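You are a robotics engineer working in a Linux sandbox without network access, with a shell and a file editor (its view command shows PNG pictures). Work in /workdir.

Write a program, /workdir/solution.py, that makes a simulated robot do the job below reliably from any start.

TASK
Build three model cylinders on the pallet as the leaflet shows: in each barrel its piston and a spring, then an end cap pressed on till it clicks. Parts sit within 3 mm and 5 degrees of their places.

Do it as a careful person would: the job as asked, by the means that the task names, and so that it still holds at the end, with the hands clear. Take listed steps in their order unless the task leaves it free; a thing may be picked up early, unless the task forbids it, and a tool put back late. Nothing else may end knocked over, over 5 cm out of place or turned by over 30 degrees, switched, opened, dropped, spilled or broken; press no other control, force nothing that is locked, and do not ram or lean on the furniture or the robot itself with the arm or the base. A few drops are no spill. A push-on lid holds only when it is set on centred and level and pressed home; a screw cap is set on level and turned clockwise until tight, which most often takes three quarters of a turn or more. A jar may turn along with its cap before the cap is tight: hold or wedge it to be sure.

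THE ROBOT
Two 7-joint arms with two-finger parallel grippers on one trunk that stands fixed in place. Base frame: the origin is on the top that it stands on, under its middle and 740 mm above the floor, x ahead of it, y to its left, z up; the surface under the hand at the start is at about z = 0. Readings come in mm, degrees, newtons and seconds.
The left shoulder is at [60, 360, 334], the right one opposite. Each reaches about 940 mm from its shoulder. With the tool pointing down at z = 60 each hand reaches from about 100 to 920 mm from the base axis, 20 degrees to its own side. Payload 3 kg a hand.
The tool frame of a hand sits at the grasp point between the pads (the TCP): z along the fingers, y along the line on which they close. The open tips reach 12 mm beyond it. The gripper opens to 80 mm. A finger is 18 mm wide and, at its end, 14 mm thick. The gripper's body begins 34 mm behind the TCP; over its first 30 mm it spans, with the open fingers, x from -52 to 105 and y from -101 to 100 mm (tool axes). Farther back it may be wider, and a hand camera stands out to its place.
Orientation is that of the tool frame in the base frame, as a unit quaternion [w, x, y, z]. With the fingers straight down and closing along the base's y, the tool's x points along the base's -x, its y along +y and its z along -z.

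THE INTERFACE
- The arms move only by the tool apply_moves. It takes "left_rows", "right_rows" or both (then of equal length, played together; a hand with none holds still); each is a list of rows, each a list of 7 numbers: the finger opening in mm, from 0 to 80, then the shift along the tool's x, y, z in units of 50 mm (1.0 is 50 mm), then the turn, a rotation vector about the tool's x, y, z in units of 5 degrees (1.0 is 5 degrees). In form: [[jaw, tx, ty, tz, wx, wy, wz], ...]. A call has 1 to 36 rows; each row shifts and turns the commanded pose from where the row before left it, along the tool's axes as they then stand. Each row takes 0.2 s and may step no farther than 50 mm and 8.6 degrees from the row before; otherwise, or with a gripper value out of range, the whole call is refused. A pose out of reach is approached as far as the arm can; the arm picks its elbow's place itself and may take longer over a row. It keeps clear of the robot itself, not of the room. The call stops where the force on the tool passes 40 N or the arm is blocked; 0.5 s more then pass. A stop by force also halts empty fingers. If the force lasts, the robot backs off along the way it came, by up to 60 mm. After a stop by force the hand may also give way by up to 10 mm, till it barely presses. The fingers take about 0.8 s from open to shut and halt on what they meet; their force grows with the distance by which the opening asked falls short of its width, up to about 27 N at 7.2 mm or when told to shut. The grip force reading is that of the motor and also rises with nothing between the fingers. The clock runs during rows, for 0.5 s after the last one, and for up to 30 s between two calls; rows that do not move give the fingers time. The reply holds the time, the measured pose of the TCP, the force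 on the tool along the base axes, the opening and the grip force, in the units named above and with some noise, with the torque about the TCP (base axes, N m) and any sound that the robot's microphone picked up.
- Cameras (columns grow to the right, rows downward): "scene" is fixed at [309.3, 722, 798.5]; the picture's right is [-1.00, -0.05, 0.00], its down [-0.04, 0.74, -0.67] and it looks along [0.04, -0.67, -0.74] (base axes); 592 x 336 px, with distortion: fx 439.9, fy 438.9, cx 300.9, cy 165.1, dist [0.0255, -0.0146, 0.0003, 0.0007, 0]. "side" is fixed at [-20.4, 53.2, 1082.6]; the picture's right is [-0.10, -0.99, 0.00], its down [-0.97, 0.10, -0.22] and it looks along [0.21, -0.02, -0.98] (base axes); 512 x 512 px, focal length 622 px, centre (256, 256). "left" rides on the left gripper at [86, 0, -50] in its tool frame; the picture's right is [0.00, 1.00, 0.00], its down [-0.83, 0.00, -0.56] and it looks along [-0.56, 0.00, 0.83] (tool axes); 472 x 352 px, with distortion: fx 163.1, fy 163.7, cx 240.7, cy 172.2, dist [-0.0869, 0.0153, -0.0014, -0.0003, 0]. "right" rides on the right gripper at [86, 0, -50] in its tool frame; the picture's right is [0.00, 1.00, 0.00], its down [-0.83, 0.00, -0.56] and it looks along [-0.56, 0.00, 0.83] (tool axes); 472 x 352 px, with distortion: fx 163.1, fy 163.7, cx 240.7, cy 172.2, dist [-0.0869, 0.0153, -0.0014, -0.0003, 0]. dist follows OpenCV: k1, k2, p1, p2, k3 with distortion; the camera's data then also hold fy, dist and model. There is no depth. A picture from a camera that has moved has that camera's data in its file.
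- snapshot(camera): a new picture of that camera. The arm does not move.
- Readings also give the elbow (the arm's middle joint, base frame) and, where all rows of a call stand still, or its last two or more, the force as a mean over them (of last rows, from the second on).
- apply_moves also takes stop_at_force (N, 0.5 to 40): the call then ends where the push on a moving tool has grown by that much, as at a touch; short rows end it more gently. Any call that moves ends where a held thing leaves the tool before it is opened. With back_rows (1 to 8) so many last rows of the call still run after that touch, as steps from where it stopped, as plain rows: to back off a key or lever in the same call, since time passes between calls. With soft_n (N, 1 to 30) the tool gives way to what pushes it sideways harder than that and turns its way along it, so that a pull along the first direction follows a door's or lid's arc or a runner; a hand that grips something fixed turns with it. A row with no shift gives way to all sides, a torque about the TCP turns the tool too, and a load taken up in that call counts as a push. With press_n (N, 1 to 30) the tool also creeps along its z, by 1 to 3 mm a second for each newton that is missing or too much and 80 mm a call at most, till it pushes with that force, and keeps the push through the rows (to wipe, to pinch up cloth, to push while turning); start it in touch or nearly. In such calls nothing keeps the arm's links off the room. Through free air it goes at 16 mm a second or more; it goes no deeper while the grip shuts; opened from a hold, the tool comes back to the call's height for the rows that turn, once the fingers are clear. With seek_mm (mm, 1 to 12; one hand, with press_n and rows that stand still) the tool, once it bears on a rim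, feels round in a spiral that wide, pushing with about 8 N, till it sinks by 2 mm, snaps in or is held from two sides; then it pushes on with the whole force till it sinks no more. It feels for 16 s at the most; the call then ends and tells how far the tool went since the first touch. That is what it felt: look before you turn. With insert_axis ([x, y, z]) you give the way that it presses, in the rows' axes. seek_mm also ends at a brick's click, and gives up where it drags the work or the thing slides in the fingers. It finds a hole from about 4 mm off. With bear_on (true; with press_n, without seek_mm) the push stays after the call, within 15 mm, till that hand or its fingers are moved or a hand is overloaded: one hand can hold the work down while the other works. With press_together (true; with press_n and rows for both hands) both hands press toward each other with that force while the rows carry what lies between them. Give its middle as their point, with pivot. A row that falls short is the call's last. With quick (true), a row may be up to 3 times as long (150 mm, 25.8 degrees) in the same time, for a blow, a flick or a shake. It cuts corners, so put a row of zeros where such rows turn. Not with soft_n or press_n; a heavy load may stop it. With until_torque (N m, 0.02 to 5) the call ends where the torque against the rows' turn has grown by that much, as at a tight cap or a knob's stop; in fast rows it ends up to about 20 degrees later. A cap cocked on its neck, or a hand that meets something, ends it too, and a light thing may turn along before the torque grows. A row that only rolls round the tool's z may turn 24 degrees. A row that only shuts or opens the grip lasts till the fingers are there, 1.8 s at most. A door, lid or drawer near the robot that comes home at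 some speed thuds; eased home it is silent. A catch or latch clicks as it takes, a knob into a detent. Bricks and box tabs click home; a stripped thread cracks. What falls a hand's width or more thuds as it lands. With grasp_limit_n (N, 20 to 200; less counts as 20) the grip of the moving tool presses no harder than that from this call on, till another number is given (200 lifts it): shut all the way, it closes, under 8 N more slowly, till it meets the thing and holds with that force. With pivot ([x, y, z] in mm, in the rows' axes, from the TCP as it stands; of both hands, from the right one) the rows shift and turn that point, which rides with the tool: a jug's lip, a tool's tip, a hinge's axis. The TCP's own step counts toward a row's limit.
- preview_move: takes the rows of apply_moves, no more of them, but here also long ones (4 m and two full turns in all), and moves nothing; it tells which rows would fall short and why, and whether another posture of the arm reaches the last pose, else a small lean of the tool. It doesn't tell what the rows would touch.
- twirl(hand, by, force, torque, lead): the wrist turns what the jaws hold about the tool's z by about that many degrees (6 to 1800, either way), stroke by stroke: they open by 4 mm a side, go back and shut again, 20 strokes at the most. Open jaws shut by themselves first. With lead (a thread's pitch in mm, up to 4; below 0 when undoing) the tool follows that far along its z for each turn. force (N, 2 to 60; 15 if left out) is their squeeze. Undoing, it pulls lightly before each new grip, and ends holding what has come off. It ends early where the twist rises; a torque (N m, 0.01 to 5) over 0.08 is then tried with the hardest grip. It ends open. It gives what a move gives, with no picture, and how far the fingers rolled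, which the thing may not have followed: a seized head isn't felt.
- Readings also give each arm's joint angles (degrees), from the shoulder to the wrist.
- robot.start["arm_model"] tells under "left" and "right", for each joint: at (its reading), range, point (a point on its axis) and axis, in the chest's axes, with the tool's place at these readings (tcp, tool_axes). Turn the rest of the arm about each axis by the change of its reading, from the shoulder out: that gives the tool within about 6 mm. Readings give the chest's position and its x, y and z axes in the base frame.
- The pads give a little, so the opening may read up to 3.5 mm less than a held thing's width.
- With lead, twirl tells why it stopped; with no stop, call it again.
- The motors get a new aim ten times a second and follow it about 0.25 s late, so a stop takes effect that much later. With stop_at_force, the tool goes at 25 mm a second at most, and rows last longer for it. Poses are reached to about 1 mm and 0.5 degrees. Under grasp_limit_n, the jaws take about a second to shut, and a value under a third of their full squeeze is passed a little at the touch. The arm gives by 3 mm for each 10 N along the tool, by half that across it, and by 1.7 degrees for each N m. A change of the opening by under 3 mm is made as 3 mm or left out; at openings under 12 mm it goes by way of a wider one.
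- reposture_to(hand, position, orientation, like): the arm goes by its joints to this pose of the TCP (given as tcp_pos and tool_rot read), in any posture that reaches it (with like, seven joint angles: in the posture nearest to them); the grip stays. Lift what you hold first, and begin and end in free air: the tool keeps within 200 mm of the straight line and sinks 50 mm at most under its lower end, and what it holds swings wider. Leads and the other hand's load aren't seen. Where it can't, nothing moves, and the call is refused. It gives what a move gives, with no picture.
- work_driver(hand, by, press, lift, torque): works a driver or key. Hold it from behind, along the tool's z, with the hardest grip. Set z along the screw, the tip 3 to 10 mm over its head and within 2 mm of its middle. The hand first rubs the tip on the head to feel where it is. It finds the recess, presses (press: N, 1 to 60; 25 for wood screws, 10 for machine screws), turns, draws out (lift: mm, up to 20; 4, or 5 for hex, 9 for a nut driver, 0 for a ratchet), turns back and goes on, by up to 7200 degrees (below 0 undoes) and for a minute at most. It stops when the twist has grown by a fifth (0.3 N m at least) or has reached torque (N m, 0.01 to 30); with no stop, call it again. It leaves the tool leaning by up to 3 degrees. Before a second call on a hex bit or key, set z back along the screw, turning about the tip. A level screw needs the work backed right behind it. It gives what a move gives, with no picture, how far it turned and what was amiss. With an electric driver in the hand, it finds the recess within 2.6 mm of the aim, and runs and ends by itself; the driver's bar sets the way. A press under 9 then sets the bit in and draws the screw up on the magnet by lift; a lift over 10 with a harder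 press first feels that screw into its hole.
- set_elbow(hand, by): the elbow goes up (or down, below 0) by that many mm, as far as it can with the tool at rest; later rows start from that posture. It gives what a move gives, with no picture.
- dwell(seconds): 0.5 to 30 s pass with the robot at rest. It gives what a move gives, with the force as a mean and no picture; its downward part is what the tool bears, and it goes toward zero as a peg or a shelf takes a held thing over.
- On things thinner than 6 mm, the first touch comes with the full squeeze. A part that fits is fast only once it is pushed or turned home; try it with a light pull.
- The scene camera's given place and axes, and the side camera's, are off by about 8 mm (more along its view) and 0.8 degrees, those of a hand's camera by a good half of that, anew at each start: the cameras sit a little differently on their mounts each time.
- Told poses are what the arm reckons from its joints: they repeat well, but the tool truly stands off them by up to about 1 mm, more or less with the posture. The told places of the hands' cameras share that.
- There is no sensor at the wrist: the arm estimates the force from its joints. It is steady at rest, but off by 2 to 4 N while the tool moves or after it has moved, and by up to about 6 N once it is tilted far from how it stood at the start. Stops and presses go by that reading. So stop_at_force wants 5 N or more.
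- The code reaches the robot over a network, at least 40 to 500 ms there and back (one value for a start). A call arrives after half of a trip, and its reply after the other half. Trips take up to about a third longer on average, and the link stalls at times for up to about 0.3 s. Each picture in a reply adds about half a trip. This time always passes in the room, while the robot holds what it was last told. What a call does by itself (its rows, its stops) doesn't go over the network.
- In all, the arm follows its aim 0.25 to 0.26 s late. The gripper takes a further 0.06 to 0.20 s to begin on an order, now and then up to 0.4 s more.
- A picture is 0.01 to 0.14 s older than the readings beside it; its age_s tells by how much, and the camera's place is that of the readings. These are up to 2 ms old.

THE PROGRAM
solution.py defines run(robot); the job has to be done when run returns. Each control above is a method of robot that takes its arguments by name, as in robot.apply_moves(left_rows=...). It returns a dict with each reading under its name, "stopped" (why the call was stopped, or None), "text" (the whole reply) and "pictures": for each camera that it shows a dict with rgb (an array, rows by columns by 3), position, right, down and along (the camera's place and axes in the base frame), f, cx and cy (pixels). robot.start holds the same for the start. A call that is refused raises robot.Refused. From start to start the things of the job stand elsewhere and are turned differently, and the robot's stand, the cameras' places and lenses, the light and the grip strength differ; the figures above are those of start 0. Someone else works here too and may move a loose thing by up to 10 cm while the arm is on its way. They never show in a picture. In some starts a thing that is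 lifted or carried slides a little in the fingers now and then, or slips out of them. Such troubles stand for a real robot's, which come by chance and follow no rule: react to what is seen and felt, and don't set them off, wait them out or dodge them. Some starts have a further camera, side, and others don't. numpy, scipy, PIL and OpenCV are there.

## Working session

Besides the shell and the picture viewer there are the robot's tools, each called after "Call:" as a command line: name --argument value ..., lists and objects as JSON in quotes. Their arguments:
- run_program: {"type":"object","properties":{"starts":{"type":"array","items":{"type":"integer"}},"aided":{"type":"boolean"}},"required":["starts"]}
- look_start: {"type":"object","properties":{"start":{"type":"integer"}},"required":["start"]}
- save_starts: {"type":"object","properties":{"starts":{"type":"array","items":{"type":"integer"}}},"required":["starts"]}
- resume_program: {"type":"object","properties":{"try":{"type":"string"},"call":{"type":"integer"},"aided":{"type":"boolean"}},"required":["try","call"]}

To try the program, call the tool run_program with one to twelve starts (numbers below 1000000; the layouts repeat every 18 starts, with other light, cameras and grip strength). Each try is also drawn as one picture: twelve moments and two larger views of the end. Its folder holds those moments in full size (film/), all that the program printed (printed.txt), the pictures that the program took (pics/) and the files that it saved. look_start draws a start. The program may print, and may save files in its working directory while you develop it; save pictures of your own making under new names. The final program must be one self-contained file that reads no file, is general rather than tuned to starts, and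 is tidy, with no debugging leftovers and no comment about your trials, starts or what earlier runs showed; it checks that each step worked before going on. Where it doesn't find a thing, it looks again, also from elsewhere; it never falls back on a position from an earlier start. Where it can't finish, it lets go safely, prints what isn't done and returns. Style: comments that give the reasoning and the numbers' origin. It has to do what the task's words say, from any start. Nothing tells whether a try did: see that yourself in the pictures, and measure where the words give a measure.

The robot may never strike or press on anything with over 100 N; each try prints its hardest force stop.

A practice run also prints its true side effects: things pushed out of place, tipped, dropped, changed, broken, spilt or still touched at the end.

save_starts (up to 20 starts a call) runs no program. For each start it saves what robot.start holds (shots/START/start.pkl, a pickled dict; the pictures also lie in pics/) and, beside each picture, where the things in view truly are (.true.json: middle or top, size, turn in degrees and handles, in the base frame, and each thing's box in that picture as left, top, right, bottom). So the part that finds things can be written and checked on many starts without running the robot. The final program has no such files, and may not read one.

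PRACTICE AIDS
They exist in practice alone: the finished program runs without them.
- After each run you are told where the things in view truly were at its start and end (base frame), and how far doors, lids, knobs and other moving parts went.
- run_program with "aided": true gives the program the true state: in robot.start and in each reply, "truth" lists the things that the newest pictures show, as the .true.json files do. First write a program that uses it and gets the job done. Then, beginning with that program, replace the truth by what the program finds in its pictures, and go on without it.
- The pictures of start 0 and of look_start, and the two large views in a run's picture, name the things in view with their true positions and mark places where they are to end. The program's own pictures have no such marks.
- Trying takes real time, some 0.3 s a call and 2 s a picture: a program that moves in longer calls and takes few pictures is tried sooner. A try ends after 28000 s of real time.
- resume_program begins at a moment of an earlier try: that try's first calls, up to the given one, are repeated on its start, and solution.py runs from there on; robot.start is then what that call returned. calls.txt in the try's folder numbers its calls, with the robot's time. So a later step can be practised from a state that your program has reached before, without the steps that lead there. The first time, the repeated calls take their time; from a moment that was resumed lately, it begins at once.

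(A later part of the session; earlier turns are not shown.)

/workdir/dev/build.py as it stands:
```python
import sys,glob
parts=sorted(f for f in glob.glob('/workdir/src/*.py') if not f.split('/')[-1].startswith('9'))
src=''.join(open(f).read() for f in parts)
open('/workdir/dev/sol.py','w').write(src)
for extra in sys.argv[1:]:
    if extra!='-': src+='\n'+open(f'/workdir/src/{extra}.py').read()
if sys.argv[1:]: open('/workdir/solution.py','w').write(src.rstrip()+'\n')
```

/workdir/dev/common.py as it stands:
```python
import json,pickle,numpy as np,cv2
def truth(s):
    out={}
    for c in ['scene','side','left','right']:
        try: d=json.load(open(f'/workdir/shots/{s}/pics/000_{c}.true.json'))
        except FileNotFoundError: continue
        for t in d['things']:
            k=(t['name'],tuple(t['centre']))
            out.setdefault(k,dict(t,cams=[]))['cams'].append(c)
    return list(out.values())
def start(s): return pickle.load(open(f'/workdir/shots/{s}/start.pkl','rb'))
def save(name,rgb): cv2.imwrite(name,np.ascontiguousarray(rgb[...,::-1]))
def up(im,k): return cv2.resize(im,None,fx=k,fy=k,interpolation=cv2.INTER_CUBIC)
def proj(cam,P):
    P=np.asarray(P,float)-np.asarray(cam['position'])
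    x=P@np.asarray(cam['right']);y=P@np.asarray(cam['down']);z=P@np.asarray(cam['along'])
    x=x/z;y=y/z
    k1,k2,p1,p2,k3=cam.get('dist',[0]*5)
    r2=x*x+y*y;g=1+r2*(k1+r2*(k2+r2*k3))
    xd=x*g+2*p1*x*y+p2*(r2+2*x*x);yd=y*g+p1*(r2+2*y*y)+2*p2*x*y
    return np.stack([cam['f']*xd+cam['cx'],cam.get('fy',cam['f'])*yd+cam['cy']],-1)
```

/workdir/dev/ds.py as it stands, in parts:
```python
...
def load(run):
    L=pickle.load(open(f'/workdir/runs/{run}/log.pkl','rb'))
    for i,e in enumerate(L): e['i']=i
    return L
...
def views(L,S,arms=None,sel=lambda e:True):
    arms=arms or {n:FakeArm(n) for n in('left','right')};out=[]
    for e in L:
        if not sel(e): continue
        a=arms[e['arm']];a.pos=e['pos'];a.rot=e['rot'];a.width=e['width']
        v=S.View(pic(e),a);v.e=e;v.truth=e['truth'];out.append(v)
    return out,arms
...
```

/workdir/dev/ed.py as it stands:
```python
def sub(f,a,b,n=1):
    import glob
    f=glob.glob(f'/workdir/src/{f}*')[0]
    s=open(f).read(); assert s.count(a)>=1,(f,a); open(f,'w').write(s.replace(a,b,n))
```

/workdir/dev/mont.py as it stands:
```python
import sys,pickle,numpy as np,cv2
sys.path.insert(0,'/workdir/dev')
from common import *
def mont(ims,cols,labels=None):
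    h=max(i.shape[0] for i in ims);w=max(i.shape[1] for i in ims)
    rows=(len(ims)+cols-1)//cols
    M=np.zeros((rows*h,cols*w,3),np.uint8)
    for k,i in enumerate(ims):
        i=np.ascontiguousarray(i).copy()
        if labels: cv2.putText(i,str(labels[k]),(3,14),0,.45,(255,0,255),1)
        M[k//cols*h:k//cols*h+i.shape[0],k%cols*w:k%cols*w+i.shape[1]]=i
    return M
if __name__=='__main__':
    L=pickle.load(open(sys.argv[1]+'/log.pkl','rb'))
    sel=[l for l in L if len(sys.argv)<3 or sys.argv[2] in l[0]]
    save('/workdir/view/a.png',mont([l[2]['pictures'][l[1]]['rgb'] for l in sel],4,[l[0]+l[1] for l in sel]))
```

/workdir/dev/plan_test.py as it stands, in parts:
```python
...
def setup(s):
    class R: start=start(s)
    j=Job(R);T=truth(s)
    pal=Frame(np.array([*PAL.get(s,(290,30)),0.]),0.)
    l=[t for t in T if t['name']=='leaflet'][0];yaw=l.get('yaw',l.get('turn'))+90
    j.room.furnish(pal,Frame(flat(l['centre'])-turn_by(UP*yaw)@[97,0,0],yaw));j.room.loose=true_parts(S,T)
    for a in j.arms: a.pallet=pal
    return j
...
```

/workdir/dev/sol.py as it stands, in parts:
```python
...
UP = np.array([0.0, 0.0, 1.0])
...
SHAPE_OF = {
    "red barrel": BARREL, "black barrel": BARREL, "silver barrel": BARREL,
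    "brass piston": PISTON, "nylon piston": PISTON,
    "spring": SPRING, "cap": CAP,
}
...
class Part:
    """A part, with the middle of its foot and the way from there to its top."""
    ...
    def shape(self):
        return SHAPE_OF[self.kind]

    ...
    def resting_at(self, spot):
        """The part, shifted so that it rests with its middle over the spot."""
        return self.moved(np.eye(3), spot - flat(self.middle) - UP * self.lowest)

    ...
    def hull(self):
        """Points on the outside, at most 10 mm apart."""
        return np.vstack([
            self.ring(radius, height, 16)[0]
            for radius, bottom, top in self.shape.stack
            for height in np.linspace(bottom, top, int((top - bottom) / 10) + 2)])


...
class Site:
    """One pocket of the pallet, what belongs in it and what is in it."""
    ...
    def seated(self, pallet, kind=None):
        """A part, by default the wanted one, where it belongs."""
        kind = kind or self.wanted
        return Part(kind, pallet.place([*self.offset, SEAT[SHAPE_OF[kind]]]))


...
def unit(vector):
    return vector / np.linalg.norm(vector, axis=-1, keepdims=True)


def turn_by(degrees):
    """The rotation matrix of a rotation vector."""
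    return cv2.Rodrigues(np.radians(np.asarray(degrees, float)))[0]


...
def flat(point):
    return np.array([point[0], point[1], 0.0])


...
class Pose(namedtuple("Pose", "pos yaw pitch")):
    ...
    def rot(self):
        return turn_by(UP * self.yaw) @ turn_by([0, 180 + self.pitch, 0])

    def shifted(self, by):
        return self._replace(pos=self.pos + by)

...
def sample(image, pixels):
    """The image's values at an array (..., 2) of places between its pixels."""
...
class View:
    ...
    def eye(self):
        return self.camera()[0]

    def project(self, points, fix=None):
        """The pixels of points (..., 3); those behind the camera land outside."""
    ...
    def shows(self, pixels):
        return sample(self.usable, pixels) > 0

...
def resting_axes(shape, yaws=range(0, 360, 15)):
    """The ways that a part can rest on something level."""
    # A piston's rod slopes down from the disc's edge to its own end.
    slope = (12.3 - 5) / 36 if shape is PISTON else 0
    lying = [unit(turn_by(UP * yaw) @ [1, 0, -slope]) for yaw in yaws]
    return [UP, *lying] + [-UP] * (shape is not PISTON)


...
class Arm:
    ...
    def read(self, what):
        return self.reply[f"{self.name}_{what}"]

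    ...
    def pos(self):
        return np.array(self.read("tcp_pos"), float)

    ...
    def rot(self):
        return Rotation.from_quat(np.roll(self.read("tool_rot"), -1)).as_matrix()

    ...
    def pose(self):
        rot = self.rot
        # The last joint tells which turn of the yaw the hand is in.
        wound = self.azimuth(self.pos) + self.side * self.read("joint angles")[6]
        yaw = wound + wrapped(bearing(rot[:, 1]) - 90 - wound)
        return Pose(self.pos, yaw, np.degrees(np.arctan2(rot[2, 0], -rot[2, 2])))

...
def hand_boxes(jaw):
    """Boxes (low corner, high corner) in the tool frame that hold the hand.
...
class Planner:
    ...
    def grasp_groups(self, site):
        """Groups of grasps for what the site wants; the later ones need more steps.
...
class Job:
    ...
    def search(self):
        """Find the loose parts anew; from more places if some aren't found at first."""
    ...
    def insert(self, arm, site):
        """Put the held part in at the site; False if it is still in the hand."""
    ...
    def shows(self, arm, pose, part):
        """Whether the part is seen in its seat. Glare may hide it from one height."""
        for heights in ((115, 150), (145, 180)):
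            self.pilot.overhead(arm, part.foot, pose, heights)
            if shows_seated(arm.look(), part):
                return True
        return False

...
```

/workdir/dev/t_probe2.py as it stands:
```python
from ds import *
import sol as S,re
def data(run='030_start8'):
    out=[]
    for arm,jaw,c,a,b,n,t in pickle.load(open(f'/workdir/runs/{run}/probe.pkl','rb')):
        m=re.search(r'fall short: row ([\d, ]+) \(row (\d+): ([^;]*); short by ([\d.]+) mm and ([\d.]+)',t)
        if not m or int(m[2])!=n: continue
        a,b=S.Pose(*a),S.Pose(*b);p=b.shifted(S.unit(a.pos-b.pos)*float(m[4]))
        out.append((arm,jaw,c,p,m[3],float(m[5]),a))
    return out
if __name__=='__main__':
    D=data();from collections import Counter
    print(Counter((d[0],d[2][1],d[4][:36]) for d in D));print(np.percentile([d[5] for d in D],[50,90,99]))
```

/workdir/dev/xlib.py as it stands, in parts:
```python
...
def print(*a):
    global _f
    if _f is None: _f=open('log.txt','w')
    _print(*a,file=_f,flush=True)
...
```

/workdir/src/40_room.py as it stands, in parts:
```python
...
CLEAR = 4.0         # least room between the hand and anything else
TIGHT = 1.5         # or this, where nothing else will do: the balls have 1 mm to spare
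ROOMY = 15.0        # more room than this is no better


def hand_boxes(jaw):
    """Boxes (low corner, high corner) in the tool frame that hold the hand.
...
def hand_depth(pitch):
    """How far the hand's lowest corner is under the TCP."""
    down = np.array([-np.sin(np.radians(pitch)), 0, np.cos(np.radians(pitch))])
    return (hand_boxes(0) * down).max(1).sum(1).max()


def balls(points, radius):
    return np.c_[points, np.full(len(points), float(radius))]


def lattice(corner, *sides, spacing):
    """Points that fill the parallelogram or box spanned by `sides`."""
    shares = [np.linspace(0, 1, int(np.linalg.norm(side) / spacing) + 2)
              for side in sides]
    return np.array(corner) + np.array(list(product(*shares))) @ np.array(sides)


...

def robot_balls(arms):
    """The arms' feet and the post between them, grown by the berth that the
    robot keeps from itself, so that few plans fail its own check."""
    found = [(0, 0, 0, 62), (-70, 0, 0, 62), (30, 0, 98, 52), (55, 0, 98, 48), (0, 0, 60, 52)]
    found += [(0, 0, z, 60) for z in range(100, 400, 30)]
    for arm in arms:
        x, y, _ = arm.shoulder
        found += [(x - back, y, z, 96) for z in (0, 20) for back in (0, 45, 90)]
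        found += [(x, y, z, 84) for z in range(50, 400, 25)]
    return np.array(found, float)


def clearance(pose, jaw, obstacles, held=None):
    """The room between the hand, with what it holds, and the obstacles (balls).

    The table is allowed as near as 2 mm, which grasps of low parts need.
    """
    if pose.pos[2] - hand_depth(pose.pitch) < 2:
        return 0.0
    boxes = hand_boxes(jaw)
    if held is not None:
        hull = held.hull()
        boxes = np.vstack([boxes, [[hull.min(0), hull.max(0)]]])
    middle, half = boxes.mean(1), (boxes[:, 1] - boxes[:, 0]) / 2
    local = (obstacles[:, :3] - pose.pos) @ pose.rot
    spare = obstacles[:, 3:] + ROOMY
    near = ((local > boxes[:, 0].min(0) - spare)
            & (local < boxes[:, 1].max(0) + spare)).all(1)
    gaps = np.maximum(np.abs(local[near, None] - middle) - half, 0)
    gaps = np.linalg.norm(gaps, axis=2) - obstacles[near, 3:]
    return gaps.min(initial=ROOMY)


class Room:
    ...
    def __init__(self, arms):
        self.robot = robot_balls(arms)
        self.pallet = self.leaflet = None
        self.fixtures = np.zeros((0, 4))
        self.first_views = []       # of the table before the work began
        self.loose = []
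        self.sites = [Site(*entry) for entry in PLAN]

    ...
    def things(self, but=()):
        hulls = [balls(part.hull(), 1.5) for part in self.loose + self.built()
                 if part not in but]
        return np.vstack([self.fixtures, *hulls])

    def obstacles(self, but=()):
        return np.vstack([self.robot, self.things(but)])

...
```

View /workdir/view/a.png

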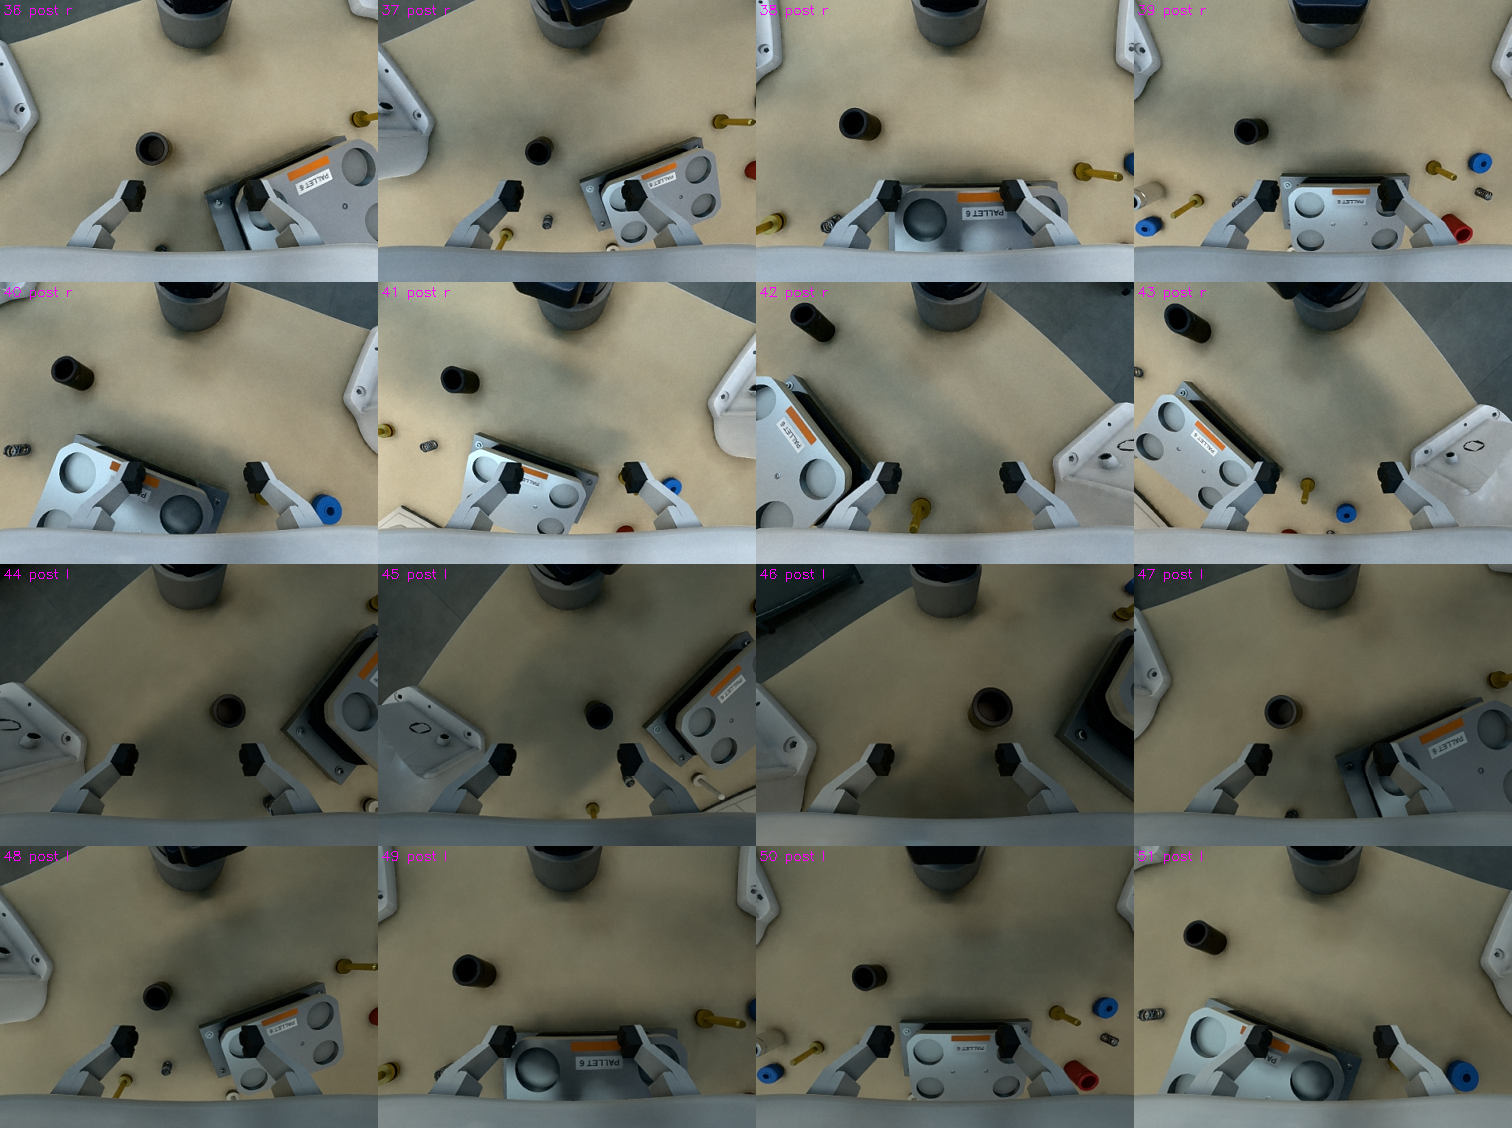

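```bash
cd /workdir/dev && cat > t_post2.py <<'EOF'
from ds import *
import sol as S
L=load('030_start8')
V,arms=views(L,S)
for v in V: v.arm.lens_fix=v.e['fix'] if v.e['tag']=='post' else v.arm.lens_fix
def circ(r,z,c=(0,0)): a=np.linspace(0,2*np.pi,90);return np.c_[c[0]+r*np.cos(a),c[1]+r*np.sin(a),0*a+z]
def box(x0,x1,y,z0,z1):
    P=[]
    for z in(z0,z1):
        c=[(x0,-y,z),(x1,-y,z),(x1,y,z),(x0,y,z)]
        for a,b in zip(c,c[1:]): P.append(np.linspace(a,b,25))
    return np.vstack(P)
R,H,X,Y,Z0,Z1=map(float,sys.argv[1:7])
ims=[]
for i in eval(sys.argv[7]):
    v=V[i];k=4;im=up((255*(np.clip(v.rgb,0,255)/255)**.55).astype(np.uint8),k)
    for P,c in((circ(R,0),(255,0,0)),(circ(R,H),(255,255,0)),(box(0,X,Y,Z0,Z1),(0,255,0))):
        for p in v.project(P): cv2.circle(im,tuple(((p+.5)*k-.5).round().astype(int).tolist()),1,c,-1)
    c=(v.project(np.array([20,0,45.]))*k).astype(int);x0=int(np.clip(c[0]-250,0,im.shape[1]-500));y0=int(np.clip(c[1]-200,0,im.shape[0]-400))
    ims.append(im[y0:y0+400,x0:x0+500])
save('../view/a.png',mont(ims,3,eval(sys.argv[7])))
print([(v.e['i'],v.eye.round().tolist()) for v in V if v.shows(v.project(np.array([60,0,90.]))[None])[0]])
EOF
python3 t_post2.py 46 35 77 26 78 98 '[36,37,39,41,46,52]'
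```

```text
[(14, [301.0, 76.0, 184.0]), (27, [234.0, 60.0, 289.0]), (35, [233.0, -61.0, 292.0]), (39, [149.0, -2.0, 202.0])]
```

View /workdir/view/a.png

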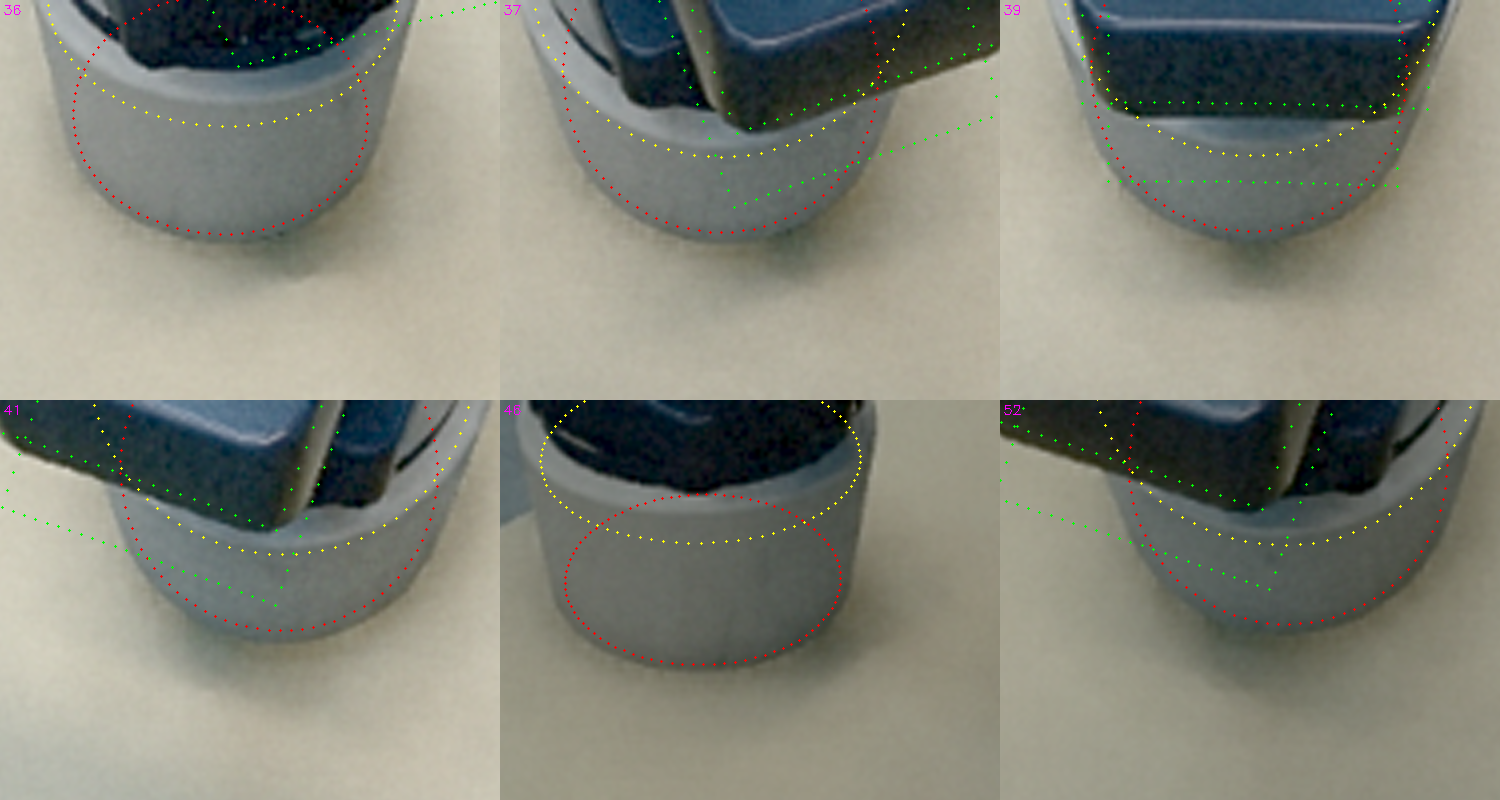

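```bash
cd /workdir/dev && python3 t_post2.py 48.5 46 70 26 88 108 '[37,39,41,14,27,35]'
```

```text
[(14, [301.0, 76.0, 184.0]), (27, [234.0, 60.0, 289.0]), (35, [233.0, -61.0, 292.0]), (39, [149.0, -2.0, 202.0])]
```

View /workdir/view/a.png

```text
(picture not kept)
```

```bash
cd /workdir/dev && cat > t_probe3.py <<'EOF'
from t_probe2 import *
D=[d for d in data() if d[2][1]==0 and 'body' in d[4]]
def surf(b):
    lo,hi=b;g=[np.linspace(l,h,max(2,int((h-l)/3)+1)) for l,h in zip(lo,hi)]
    P=np.stack(np.meshgrid(*g),-1).reshape(-1,3);return P[((P==lo)|(P==hi)).any(1)]
B={j:[surf(b) for b in S.hand_boxes(j)] for j in(24,31,50)}
names=['body','wide','plug','cam1','cam2','cam3','wrist','tip','tip','fing','fing']
rows=[]
for arm,jaw,c,p,why,_,a in D:
    best=[]
    for P in B[jaw]:
        Q=P@p.rot.T+p.pos;r=np.hypot(Q[:,0],Q[:,1]);k=r.argmin();best.append((r[k],Q[k,2],P[k]))
    k=int(np.argmin([b[0] for b in best[:7]]));f=7+int(np.argmin([b[0] for b in best[7:]]))
    rows.append((names[k],best[k][0],best[k][1],best[f][0],best[f][1],p.pitch,jaw,arm[0],best[k][2]))
import collections
for n in dict.fromkeys(names[:7]):
    R=[r for r in rows if r[0]==n]
    if R: print(n,len(R),np.percentile([r[1] for r in R],[0,5,25,50,75,95,100]))
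R=np.array([(r[1],r[2],r[3],r[4]) for r in rows])
im=np.full((700,1400,3),255,np.uint8)
col=dict(body=(255,0,0),wide=(0,160,0),plug=(0,0,255),cam1=(200,0,200),cam2=(200,0,200),cam3=(200,0,200),wrist=(0,0,0))
for o in(0,700):
    for t in range(0,120,10): cv2.line(im,(o+t*6,0),(o+t*6,700),(220,220,220));cv2.putText(im,str(t),(o+t*6,695),0,.4,(0,0,0))
    for t in range(0,230,20): cv2.line(im,(o,680-t*3),(o+700,680-t*3),(220,220,220));cv2.putText(im,str(t),(o,680-t*3),0,.4,(0,0,0))
for r in rows:
    cv2.circle(im,(int(r[1]*6),int(680-r[2]*3)),2,col[r[0]],-1)
    cv2.circle(im,(700+int(r[3]*6),int(680-r[4]*3)),2,(255,0,0) if r[1]>55 else (150,150,150),-1)
save('../view/b.png',im)
EOF
python3 t_probe3.py
```

```text
body 48 [  0.15   3.6   22.11  34.87  42.27  62.48 107.99]
wide 86 [ 0.76  8.27 19.48 32.3  42.77 53.36 64.75]
plug 52 [ 1.42 13.98 31.7  35.05 43.09 53.49 62.91]
cam1 121 [ 0.13  1.99 32.25 47.74 56.46 64.84 74.63]
cam2 51 [ 0.64  8.64 25.79 31.33 39.42 48.05 57.28]
cam3 148 [ 0.36  1.25  9.51 16.19 25.18 40.3  48.74]
wrist 69 [ 0.07  0.29  1.14  9.44 23.59 37.57 42.01]
```

View /workdir/view/b.png

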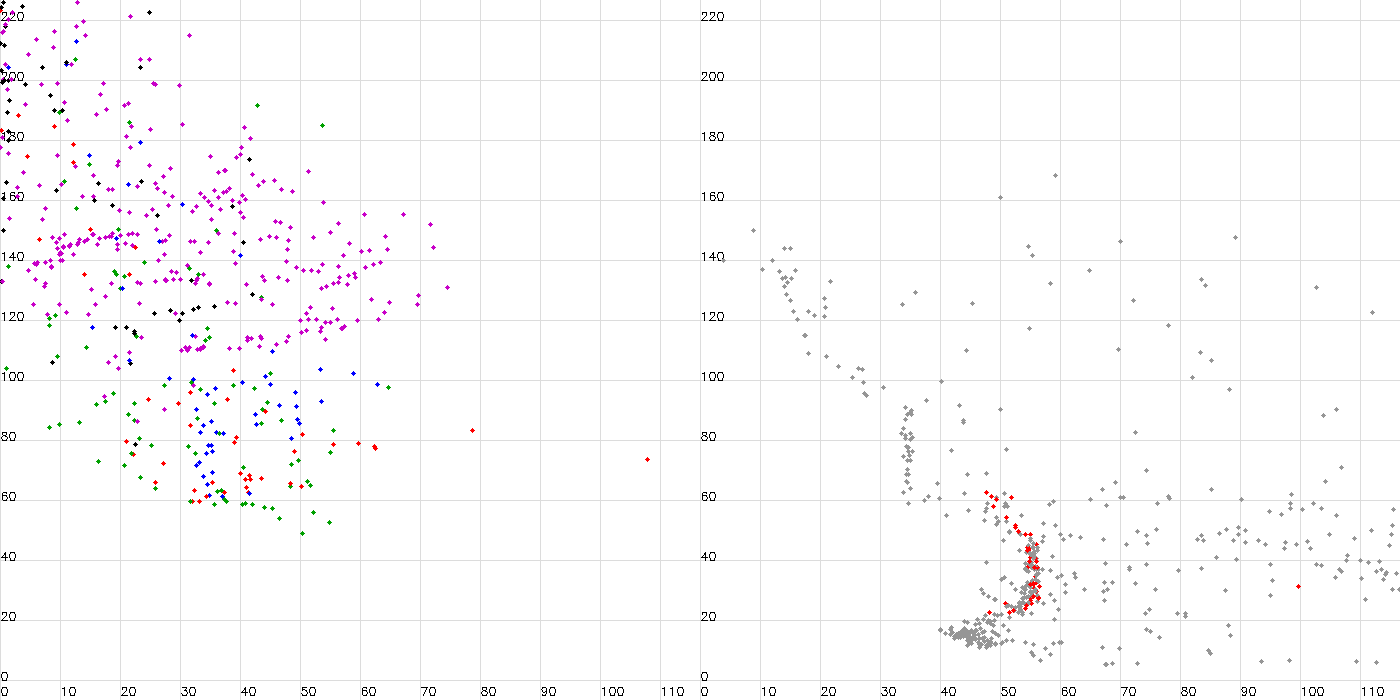

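```bash
cd /workdir/dev && cat > t_probe4.py <<'EOF'
from t_probe2 import *
D=[d for d in data() if d[2][1]!=0]
def surf(b):
    lo,hi=b;g=[np.linspace(l,h,max(2,int((h-l)/3)+1)) for l,h in zip(lo,hi)]
    P=np.stack(np.meshgrid(*g),-1).reshape(-1,3);return P[((P==lo)|(P==hi)).any(1)]
B={j:[surf(b) for b in S.hand_boxes(j)] for j in(24,31,50)}
im=np.full((700,1500,3),255,np.uint8)
for t in range(0,160,10): cv2.line(im,(t*4,0),(t*4,700),(220,220,220));cv2.putText(im,str(t),(t*4,695),0,.35,(0,0,0))
for t in range(0,340,20): cv2.line(im,(0,680-t*2),(640,680-t*2),(220,220,220));cv2.putText(im,str(t),(0,680-t*2),0,.4,(0,0,0))
for t in range(-160,161,20):
    cv2.line(im,(1100+t*2,0),(1100+t*2,700),(220,220,220));cv2.line(im,(700,350-t*2),(1500,350-t*2),(220,220,220))
    cv2.putText(im,str(t),(1100+t*2,695),0,.35,(0,0,0));cv2.putText(im,str(t),(700,350-t*2),0,.35,(0,0,0))
for arm,jaw,c,p,why,_,a in D:
    best=[]
    for P in B[jaw]:
        Q=P@p.rot.T+p.pos-c;r=np.hypot(Q[:,0],Q[:,1]);k=r.argmin();best.append((r[k],Q[k]))
    k=int(np.argmin([b[0] for b in best]));r,Q=best[k]
    own=(arm=='left')==(c[1]>0)
    col=(255,0,0) if k>=7 else (200,0,200) if k in(3,4,5) else (0,0,0) if k==6 else (0,150,0)
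    if 'other' in why: col=(0,180,255)
    cv2.circle(im,(int(r*4),int(680-Q[2]*2)),3,col,1 if own else -1)
    if Q[2]<70: cv2.circle(im,(int(1100+Q[0]*2),int(350-Q[1]*2*np.sign(c[1]))),3,col,1 if own else -1)
L=load('030_start8');V,arms=views(L,S)
for v in V: v.arm.lens_fix=v.e['fix'] if v.e['tag']=='post' else v.arm.lens_fix
ims=[]
for i,c in((43,360),(45,-360),(26,-360),(34,360)):
    v=V[i];g=np.stack(np.meshgrid(np.arange(-120,200,1/1.1),c+np.arange(160,-160,-1/1.1),0.),-1)[:,:,0]
    t=(255*(np.clip(S.sample(v.rgb,v.project(g)),0,255)/255)**.6).astype(np.uint8)
    for x in range(-160,141,20):
        for y in range(-140,141,20): cv2.circle(t,(int((x+180)*1.1),int((160-y)*1.1)),2 if x==0 and y==0 else 0,(255,0,0),-1)
    ims.append(t)
m=mont(ims,4);pad=np.full((m.shape[0],1500,3),255,np.uint8);pad[:,:m.shape[1]]=m
save('../view/b.png',np.vstack([im,pad]))
EOF
python3 t_probe4.py
```

```text
(no output)
```

View /workdir/view/b.png

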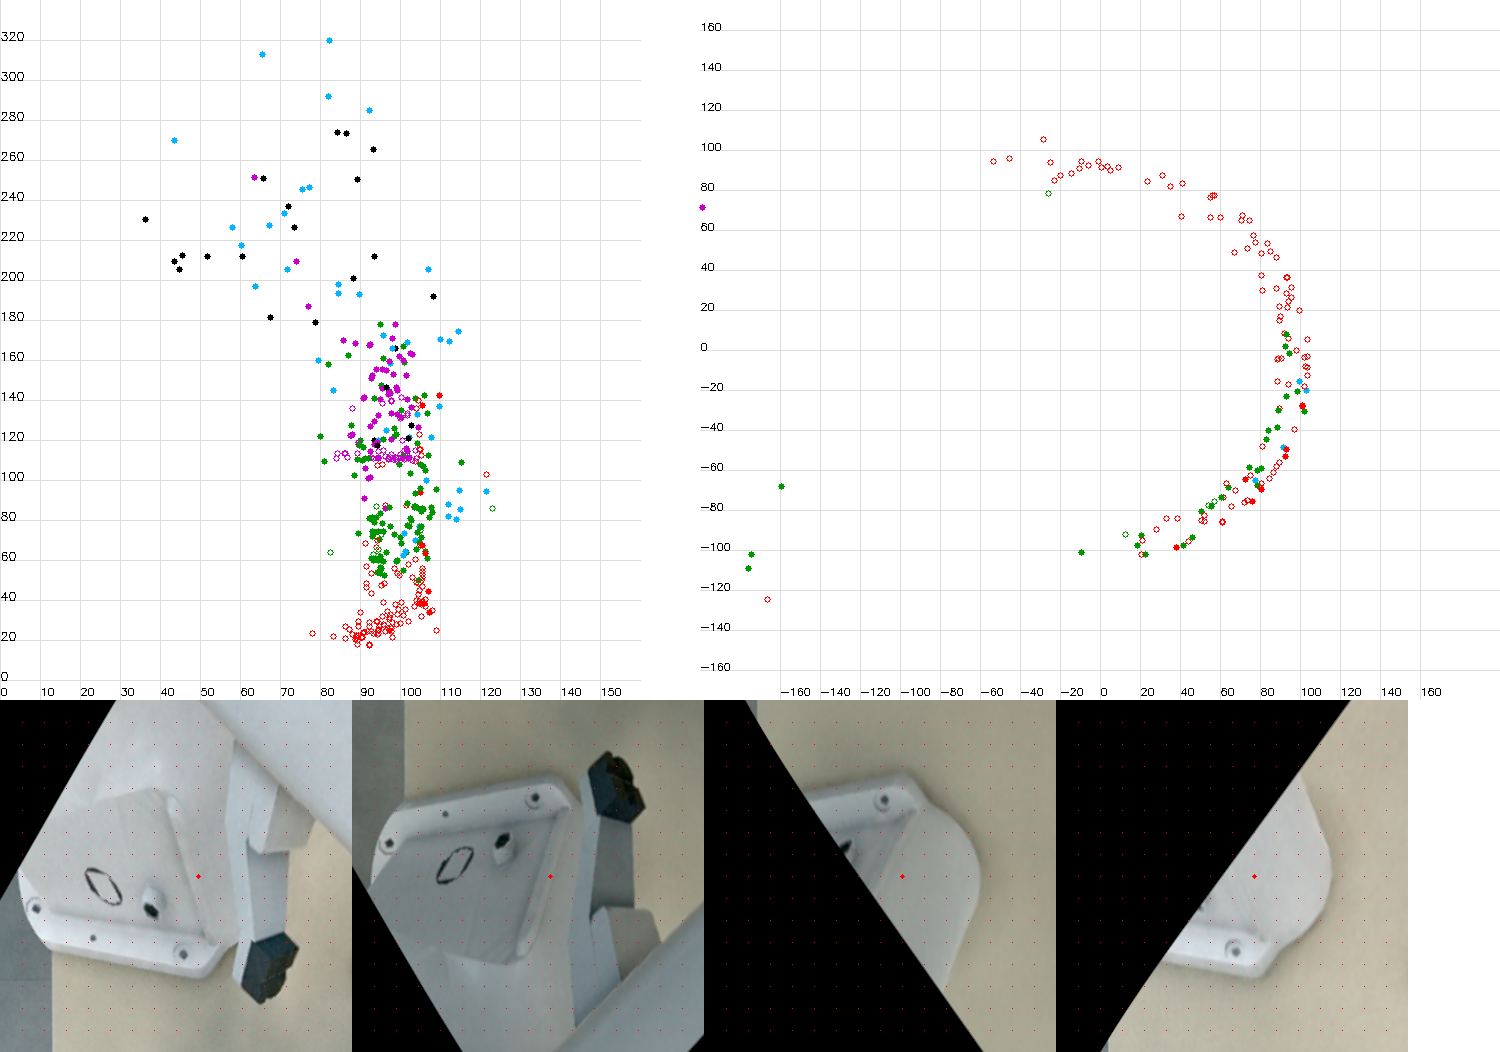

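```bash
cd /workdir && cp -r src dev/src_028 && python3 - <<'EOF'
import sys;sys.path.insert(0,'dev')
from ed import sub
s=open('src/40_room.py').read()
a=s.index('def robot_balls');b=s.index('def clearance')
new='''def cylinder_balls(middle, radius, bottom, top, size):
    """Balls of the given size that line the side of an upright cylinder."""
    turns = np.linspace(0, 2 * np.pi, int(7 * radius / size), endpoint=False)
    ring = flat(middle) + (radius - size) * np.c_[np.cos(turns), np.sin(turns), 0 * turns]
    levels = lattice((bottom + size) * UP, (top - bottom - 2 * size) * UP, spacing=size)
    return balls((levels[:, None] + ring).reshape(-1, 3), size)


def robot_balls(arms):
    """The post, with its base and its bracket, and the arms' feet with their flanges."""
    found = [cylinder_balls((0, 0), POST_RADIUS, -6, 62, 6), cylinder_balls((0, 0), 35, 50, 96, 10),
             balls(lattice((-110, -23, 90), (177, 0, 0), (0, 46, 0), (0, 0, 12), spacing=7), 4),
             balls(lattice((0, 0, 120), 280 * UP, spacing=15), 30)]
    for arm in arms:
        foot = flat(arm.shoulder)
        found += [cylinder_balls(foot, FOOT_RADIUS, -8, 34, 8),
                  balls(lattice(foot + 100 * UP, 300 * UP, spacing=25), 84)]
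        found += [balls(lattice(foot + (-4, side * 80, 6), (-140, side * -22, 0), spacing=10), 14)
                  for side in (-1, 1)]
    return np.vstack(found)


def berth_balls(arms):
    """What the robot's own check keeps the hand out of, less our own margin.

    It keeps 10 mm from cylinders that begin 30 mm over the table, so the tips
    of a pitched hand may reach in under them.
    """
    size = 10 - CLEAR
    found = [cylinder_balls((0, 0), 45.5 + size, 30 - size, 50 + size, size)]
    for arm in arms:
        found += [cylinder_balls(arm.shoulder, 94 + size, 30 - size, 36 + size, size),
                  cylinder_balls(arm.shoulder, 92 + size, 30, 170, 20),
                  balls(flat(arm.shoulder) + [(-45, 0, 60), (-90, 0, 60)], 92)]
    return np.vstack(found)


'''
open('src/40_room.py','w').write(s[:a]+new+s[b:])
sub('40',"ROOMY = 15.0        # more room than this is no better\n","ROOMY = 15.0        # more room than this is no better\nPOST_RADIUS = 48.5  # of the base of the post between the arms\nFOOT_RADIUS = 71.0  # of the round front of an arm's foot\n")
sub('40',"        self.robot = robot_balls(arms)\n","        self.robot, self.berths = robot_balls(arms), berth_balls(arms)\n")
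sub('40',"np.vstack([self.robot, self.things(but)])","np.vstack([self.robot, self.berths, self.things(but)])")
EOF
python3 dev/build.py; cd dev; cat > t_probe5.py <<'EOF'
from t_probe2 import *
from plan_test import setup
j=setup(8);R=j.room;print(len(R.robot),len(R.berths),len(R.fixtures))
O=np.vstack([R.robot,R.berths]);out={}
for arm,jaw,c,p,why,_,a in data():
    # how much farther out than the robot's boundary does the model want the hand?
    d=S.unit(a.pos-p.pos)
    ok=lambda t,least:S.clearance(p.shifted(d*t),jaw,O)>=least
    res=[]
    for least in(4,1.5):
        t=60
        while t>-40 and ok(t-1,least): t-=1
        res.append(t)
    low=p.pos[2]<S.hand_depth(p.pitch)+8
    out.setdefault(('post' if c[1]==0 else 'own' if (arm=='left')==(c[1]>0) else 'other','low' if low else 'high'),[]).append(res)
for k,v in sorted(out.items()): print(k,len(v),np.percentile(v,[0,5,25,50,75,95],axis=0).T.round().tolist())
EOF
python3 t_probe5.py
```

```text
2092 1476 3239
('other', 'high') 143 [[-40.0, -9.0, -2.0, 5.0, 12.0, 60.0], [-40.0, -12.0, -5.0, 2.0, 10.0, 60.0]]
('other', 'low') 98 [[-40.0, -5.0, -1.0, 6.0, 10.0, 60.0], [-40.0, -7.0, -3.0, 2.0, 7.0, 57.0]]
('own', 'high') 69 [[-4.0, -4.0, -2.0, 3.0, 8.0, 15.0], [-7.0, -6.0, -5.0, 0.0, 5.0, 12.0]]
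('own', 'low') 88 [[-3.0, -1.0, 4.0, 9.0, 13.0, 27.0], [-5.0, -4.0, 1.0, 5.0, 10.0, 24.0]]
('post', 'high') 343 [[-10.0, 3.0, 20.0, 33.0, 47.0, 60.0], [-40.0, -1.0, 16.0, 29.0, 43.0, 60.0]]
('post', 'low') 233 [[-40.0, 8.0, 26.0, 40.0, 56.0, 60.0], [-40.0, 4.0, 22.0, 37.0, 52.0, 60.0]]/workdir/dev/sol.py:187: RuntimeWarning: invalid value encountered in divide
  return vector / np.linalg.norm(vector, axis=-1, keepdims=True)
```

```bash
cd /workdir/dev && cat > t_ring.py <<'EOF'
"""which places round the post / the feet get a grasp"""
from plan_test import *
where,s=sys.argv[1],int(sys.argv[2]);sel=sys.argv[3].split(',') if len(sys.argv)>3 else None
j=setup(s);room=j.room;j.planner.hemmed_in=lambda:[]
for site in room.sites:
    for k in range(3): site.parts.append(site.seated(room.pallet))
centre,phis=(np.zeros(3),range(-120,121,20)) if where=='post' else (np.array([60,-360.,0]),range(-100,121,20))
def place(kind,att,phi,gap):
    d=turn_by(UP*phi)[:,0];axis=UP if att=='up' else resting_axes(SHAPE_OF[kind],[phi+{'tan':90,'obl':45,'out':0,'in':180}[att]])[1]
    for r in np.arange(50,200,1.):
        p=Part(kind,centre+d*r,axis).resting_at(centre+d*r);o=room.robot
        if (cdist(o[:,:3],p.hull())-o[:,3:]).min()>gap-1.5: return p
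print(' '*22,*[f'{p:>7}' for p in phis]);t=time.time()
for kind,att in(('spring','up'),('spring','tan'),('spring','obl'),('cap','up'),('cap','tan'),('red barrel','up'),('red barrel','tan'),('brass piston','up'),('brass piston','tan'),('brass piston','in'),('brass piston','out')):
    if sel and f'{kind[-3:]}{att}' not in sel: continue
    for gap in(0,15,35):
        row=[]
        for phi in phis:
            p=place(kind,att,phi,gap);room.loose=[p];site=Site((-29,53),(kind,))
            j.planner.builders=lambda site:[]
            k,g=next(((k,g[0]) for k,g in enumerate(j.planner.grasp_groups(site)) if g),(None,None))
            row.append('-' if k is None else f'{k}{g.arm.name[0]}{g.pose.pitch}')
        print(f'{kind[-6:]} {att} {gap}'.ljust(22),*[f'{c:>7}' for c in row],round(time.time()-t),flush=True)
        if '-' not in row: break
EOF
(timeout 570 python3 t_ring.py post 2 ingup,ingtan,capup,tonup > c1.txt 2>&1 &) ; timeout 570 python3 t_ring.py foot 2 ingup,ingtan,capup,tonup > c2.txt 2>&1; sleep 2; cat c1.txt c2.txt
```

```text
                          -120    -100     -80     -60     -40     -20       0      20      40      60      80     100     120
spring up 0              20l53   34l48  34l-29   20l53       -       -       -       -       -   20r53  34r-29   34r48   20r53 248
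spring up 15            15l-29  15l-29  15l-22  15l-29   19l59   33l59       -   33r59   19r59  15r-29  15r-22  15r-29  15r-29 338
spring up 35            14l-15  14l-15  14l-15  14l-15  15l-29   17l53   33l59   17r53  15r-29  14r-15  14r-15  14r-15  14r-15 375
spring tan 0             11l53   25l48  25l-29   25l53       -       -       -       -       -   25r53  25r-29   25r48   11r53 551
                          -100     -80     -60     -40     -20       0      20      40      60      80     100     120
spring up 0                  -       -       -       -       -       -       -       -       -       -       -       - 226
spring up 15             17r53   19r59       -       -       -       -       -       -       -   33r59  33l-36   17r53 387
spring up 35             17r53   17r53   19r59   19r59   19r59   19r59   19r59   19r59   19r59  15l-29   17r53   16r42 441
```

```bash
cd /workdir && cat > dev/t_roll.py <<'EOF'
import glob,re,numpy as np
def vec(s): return np.array([float(x) for x in re.findall(r'-?\d+\.?\d*',s)][:3])
for f in sorted(glob.glob('/workdir/runs/0[12]*/log.txt')):
    L=open(f).read().split('\n')
    for i,l in enumerate(L):
        if ' apply ' in l and 'left the tool' in l:
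            pos=vec(l[l.index('[',3):]);t=float(re.search(r' t ([\d.]+)',l)[1]);row=re.search(r'row (\d+)',l);n=l.split()[3]
            prev=[x for x in L[:i] if ' apply ' in x][-3:];pp=vec(prev[-1][prev[-1].index('[',3):])
            pk=[x for x in L[:i] if 'STEP pick' in x][-1];kind=' '.join(pk.split('STEP pick ')[1].split('[')[0].split());src=vec(pk[pk.index('[',3):])
            tg=[float(re.search(r' t ([\d.]+)',x)[1]) for x in L[L.index(pk):i] if ' apply ' in x and x.split()[3]=='1']
            ex=[x for x in L[i:i+400] if 'STEP examine '+kind in x and 'refuted' not in x]
            end=vec(ex[0].split('->')[1]) if ex else None;ax=vec(ex[0].split('->')[1].split(']')[1]) if ex else None
            print(f.split('/')[-2],kind[:12].ljust(12),'from',src[:2].round(),'stop',pos.round(),'row',row and row[1],'/',n,'dt',round(t-tg[0],1) if tg else None,'end',end is not None and end.round(),'up' if ex and abs(ax[2])>.9 else 'lying','d',end is not None and round(np.linalg.norm((end-pos)[:2])))
EOF
python3 dev/t_roll.py
```

```text
Traceback (most recent call last):
  File "/workdir/dev/t_roll.py", line 9, in <module>
    pk=[x for x in L[:i] if 'STEP pick' in x][-1];kind=' '.join(pk.split('STEP pick ')[1].split('[')[0].split());src=vec(pk[pk.index('[',3):])
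       ~~~~~~~~~~~~~~~~~~~~~~~~~~~~~~~~~~~~~~^^^^
IndexError: list index out of range
```

```bash
cd /workdir && sed -i "s#runs/0\[12\]\*/log.txt')#runs/02*/log.txt')+glob.glob('/workdir/runs/01[7-9]*/log.txt')#; s#^            pk=\[x for x in L\[:i\] if 'STEP pick' in x\]\[-1\]#            if not [x for x in L[:i] if 'STEP pick' in x]: continue\n            pk=[x for x in L[:i] if 'STEP pick' in x][-1]#" dev/t_roll.py && python3 dev/t_roll.py | sed 's/\. /  /g; s/\.\]/]/g' | cut -c1-190
```

```text
017_start18 cap          from [423  274] stop [422  275   84] row 3 / 3 dt 1.1 end False lying d False
017_start18 cap          from [425  275] stop [417   95  150] row 10 / 17 dt 4.0 end False lying d False
020_start35 brass piston from [ 306  -151] stop [ 307  -152   112] row 3 / 3 dt 1.7 end [ 334  -193    22] up d 50
021_start35 cap          from [ 396  -116] stop [378  126  149] row 12 / 17 dt 5.3 end [392   82    6] up d 46
022_start37 cap          from [377  153] stop [308  181  150] row 6 / 9 dt 3.9 end [344  172    6] up d 37
022_start40 brass piston from [ 313  -190] stop [ 313  -190   113] row 3 / 3 dt 1.4 end [ 318  -194    22] up d 6
023_start43 brass piston from [378  -38] stop [ 384  -136   151] row 26 / 32 dt 8.6 end [ 500  -225     9] lying d 146
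023_start45 red barrel   from [418  179] stop [344  231  138] row 4 / 4 dt 2.6 end [405  256   16] up d 67
023_start45 red barrel   from [405  256] stop [406  258   96] row 3 / 3 dt 1.3 end [457  245   18] lying d 53
023_start45 black barrel from [300  -44] stop [316   31  151] row 7 / 13 dt 3.2 end [311  -10   16] up d 42
023_start45 brass piston from [361  329] stop [362  330  112] row 3 / 3 dt 1.2 end [386  300    9] lying d 38
023_start45 brass piston from [440  392] stop [441  365   81] row 3 / 3 dt 1.3 end [426  344    9] lying d 27
023_start45 brass piston from [ 329  -220] stop [327   71  146] row 3 / 4 dt 5.6 end [401   88    9] lying d 76
023_start53 spring       from [204  -16] stop [322  244  150] row 13 / 13 dt 5.5 end [269  389    9] up d 155
023_start53 cap          from [ 397  -117] stop [371  141  151] row 12 / 17 dt 4.5 end [386   99    6] up d 44
024_start49 cap          from [ 373  -328] stop [ 393  -138   151] row 11 / 13 dt 5.2 end [ 395  -179     6] up d 41
024_start50 black barrel from [  95  -224] stop [179   53  151] row 16 / 17 dt 5.5 end [195   55   16] up d 16
024_start50 brass piston from [396   95] stop [396   63  150] row 11 / 20 dt 4.6 end [433   92    9] lying d 47
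024_start50 spring       from [101  182] stop [188  174  151] row 7 / 13 dt 3.8 end [151  181    8] up d 37
024_start51 spring       from [220  426] stop [238  418   86] row 3 / 3 dt 1.5 end [238  418    8] lying d 1
024_start51 cap          from [ 281  -451] stop [ 388  -148   150] row 14 / 16 dt 6.9 end [ 379  -196     6] up d 49
024_start52 cap          from [150  214] stop [147  196   85] row 3 / 3 dt 1.7 end [147  195    6] up d 1
026_start56 spring       from [234  296] stop [283  195  150] row 7 / 13 dt 3.5 end [258  254    9] up d 64
```

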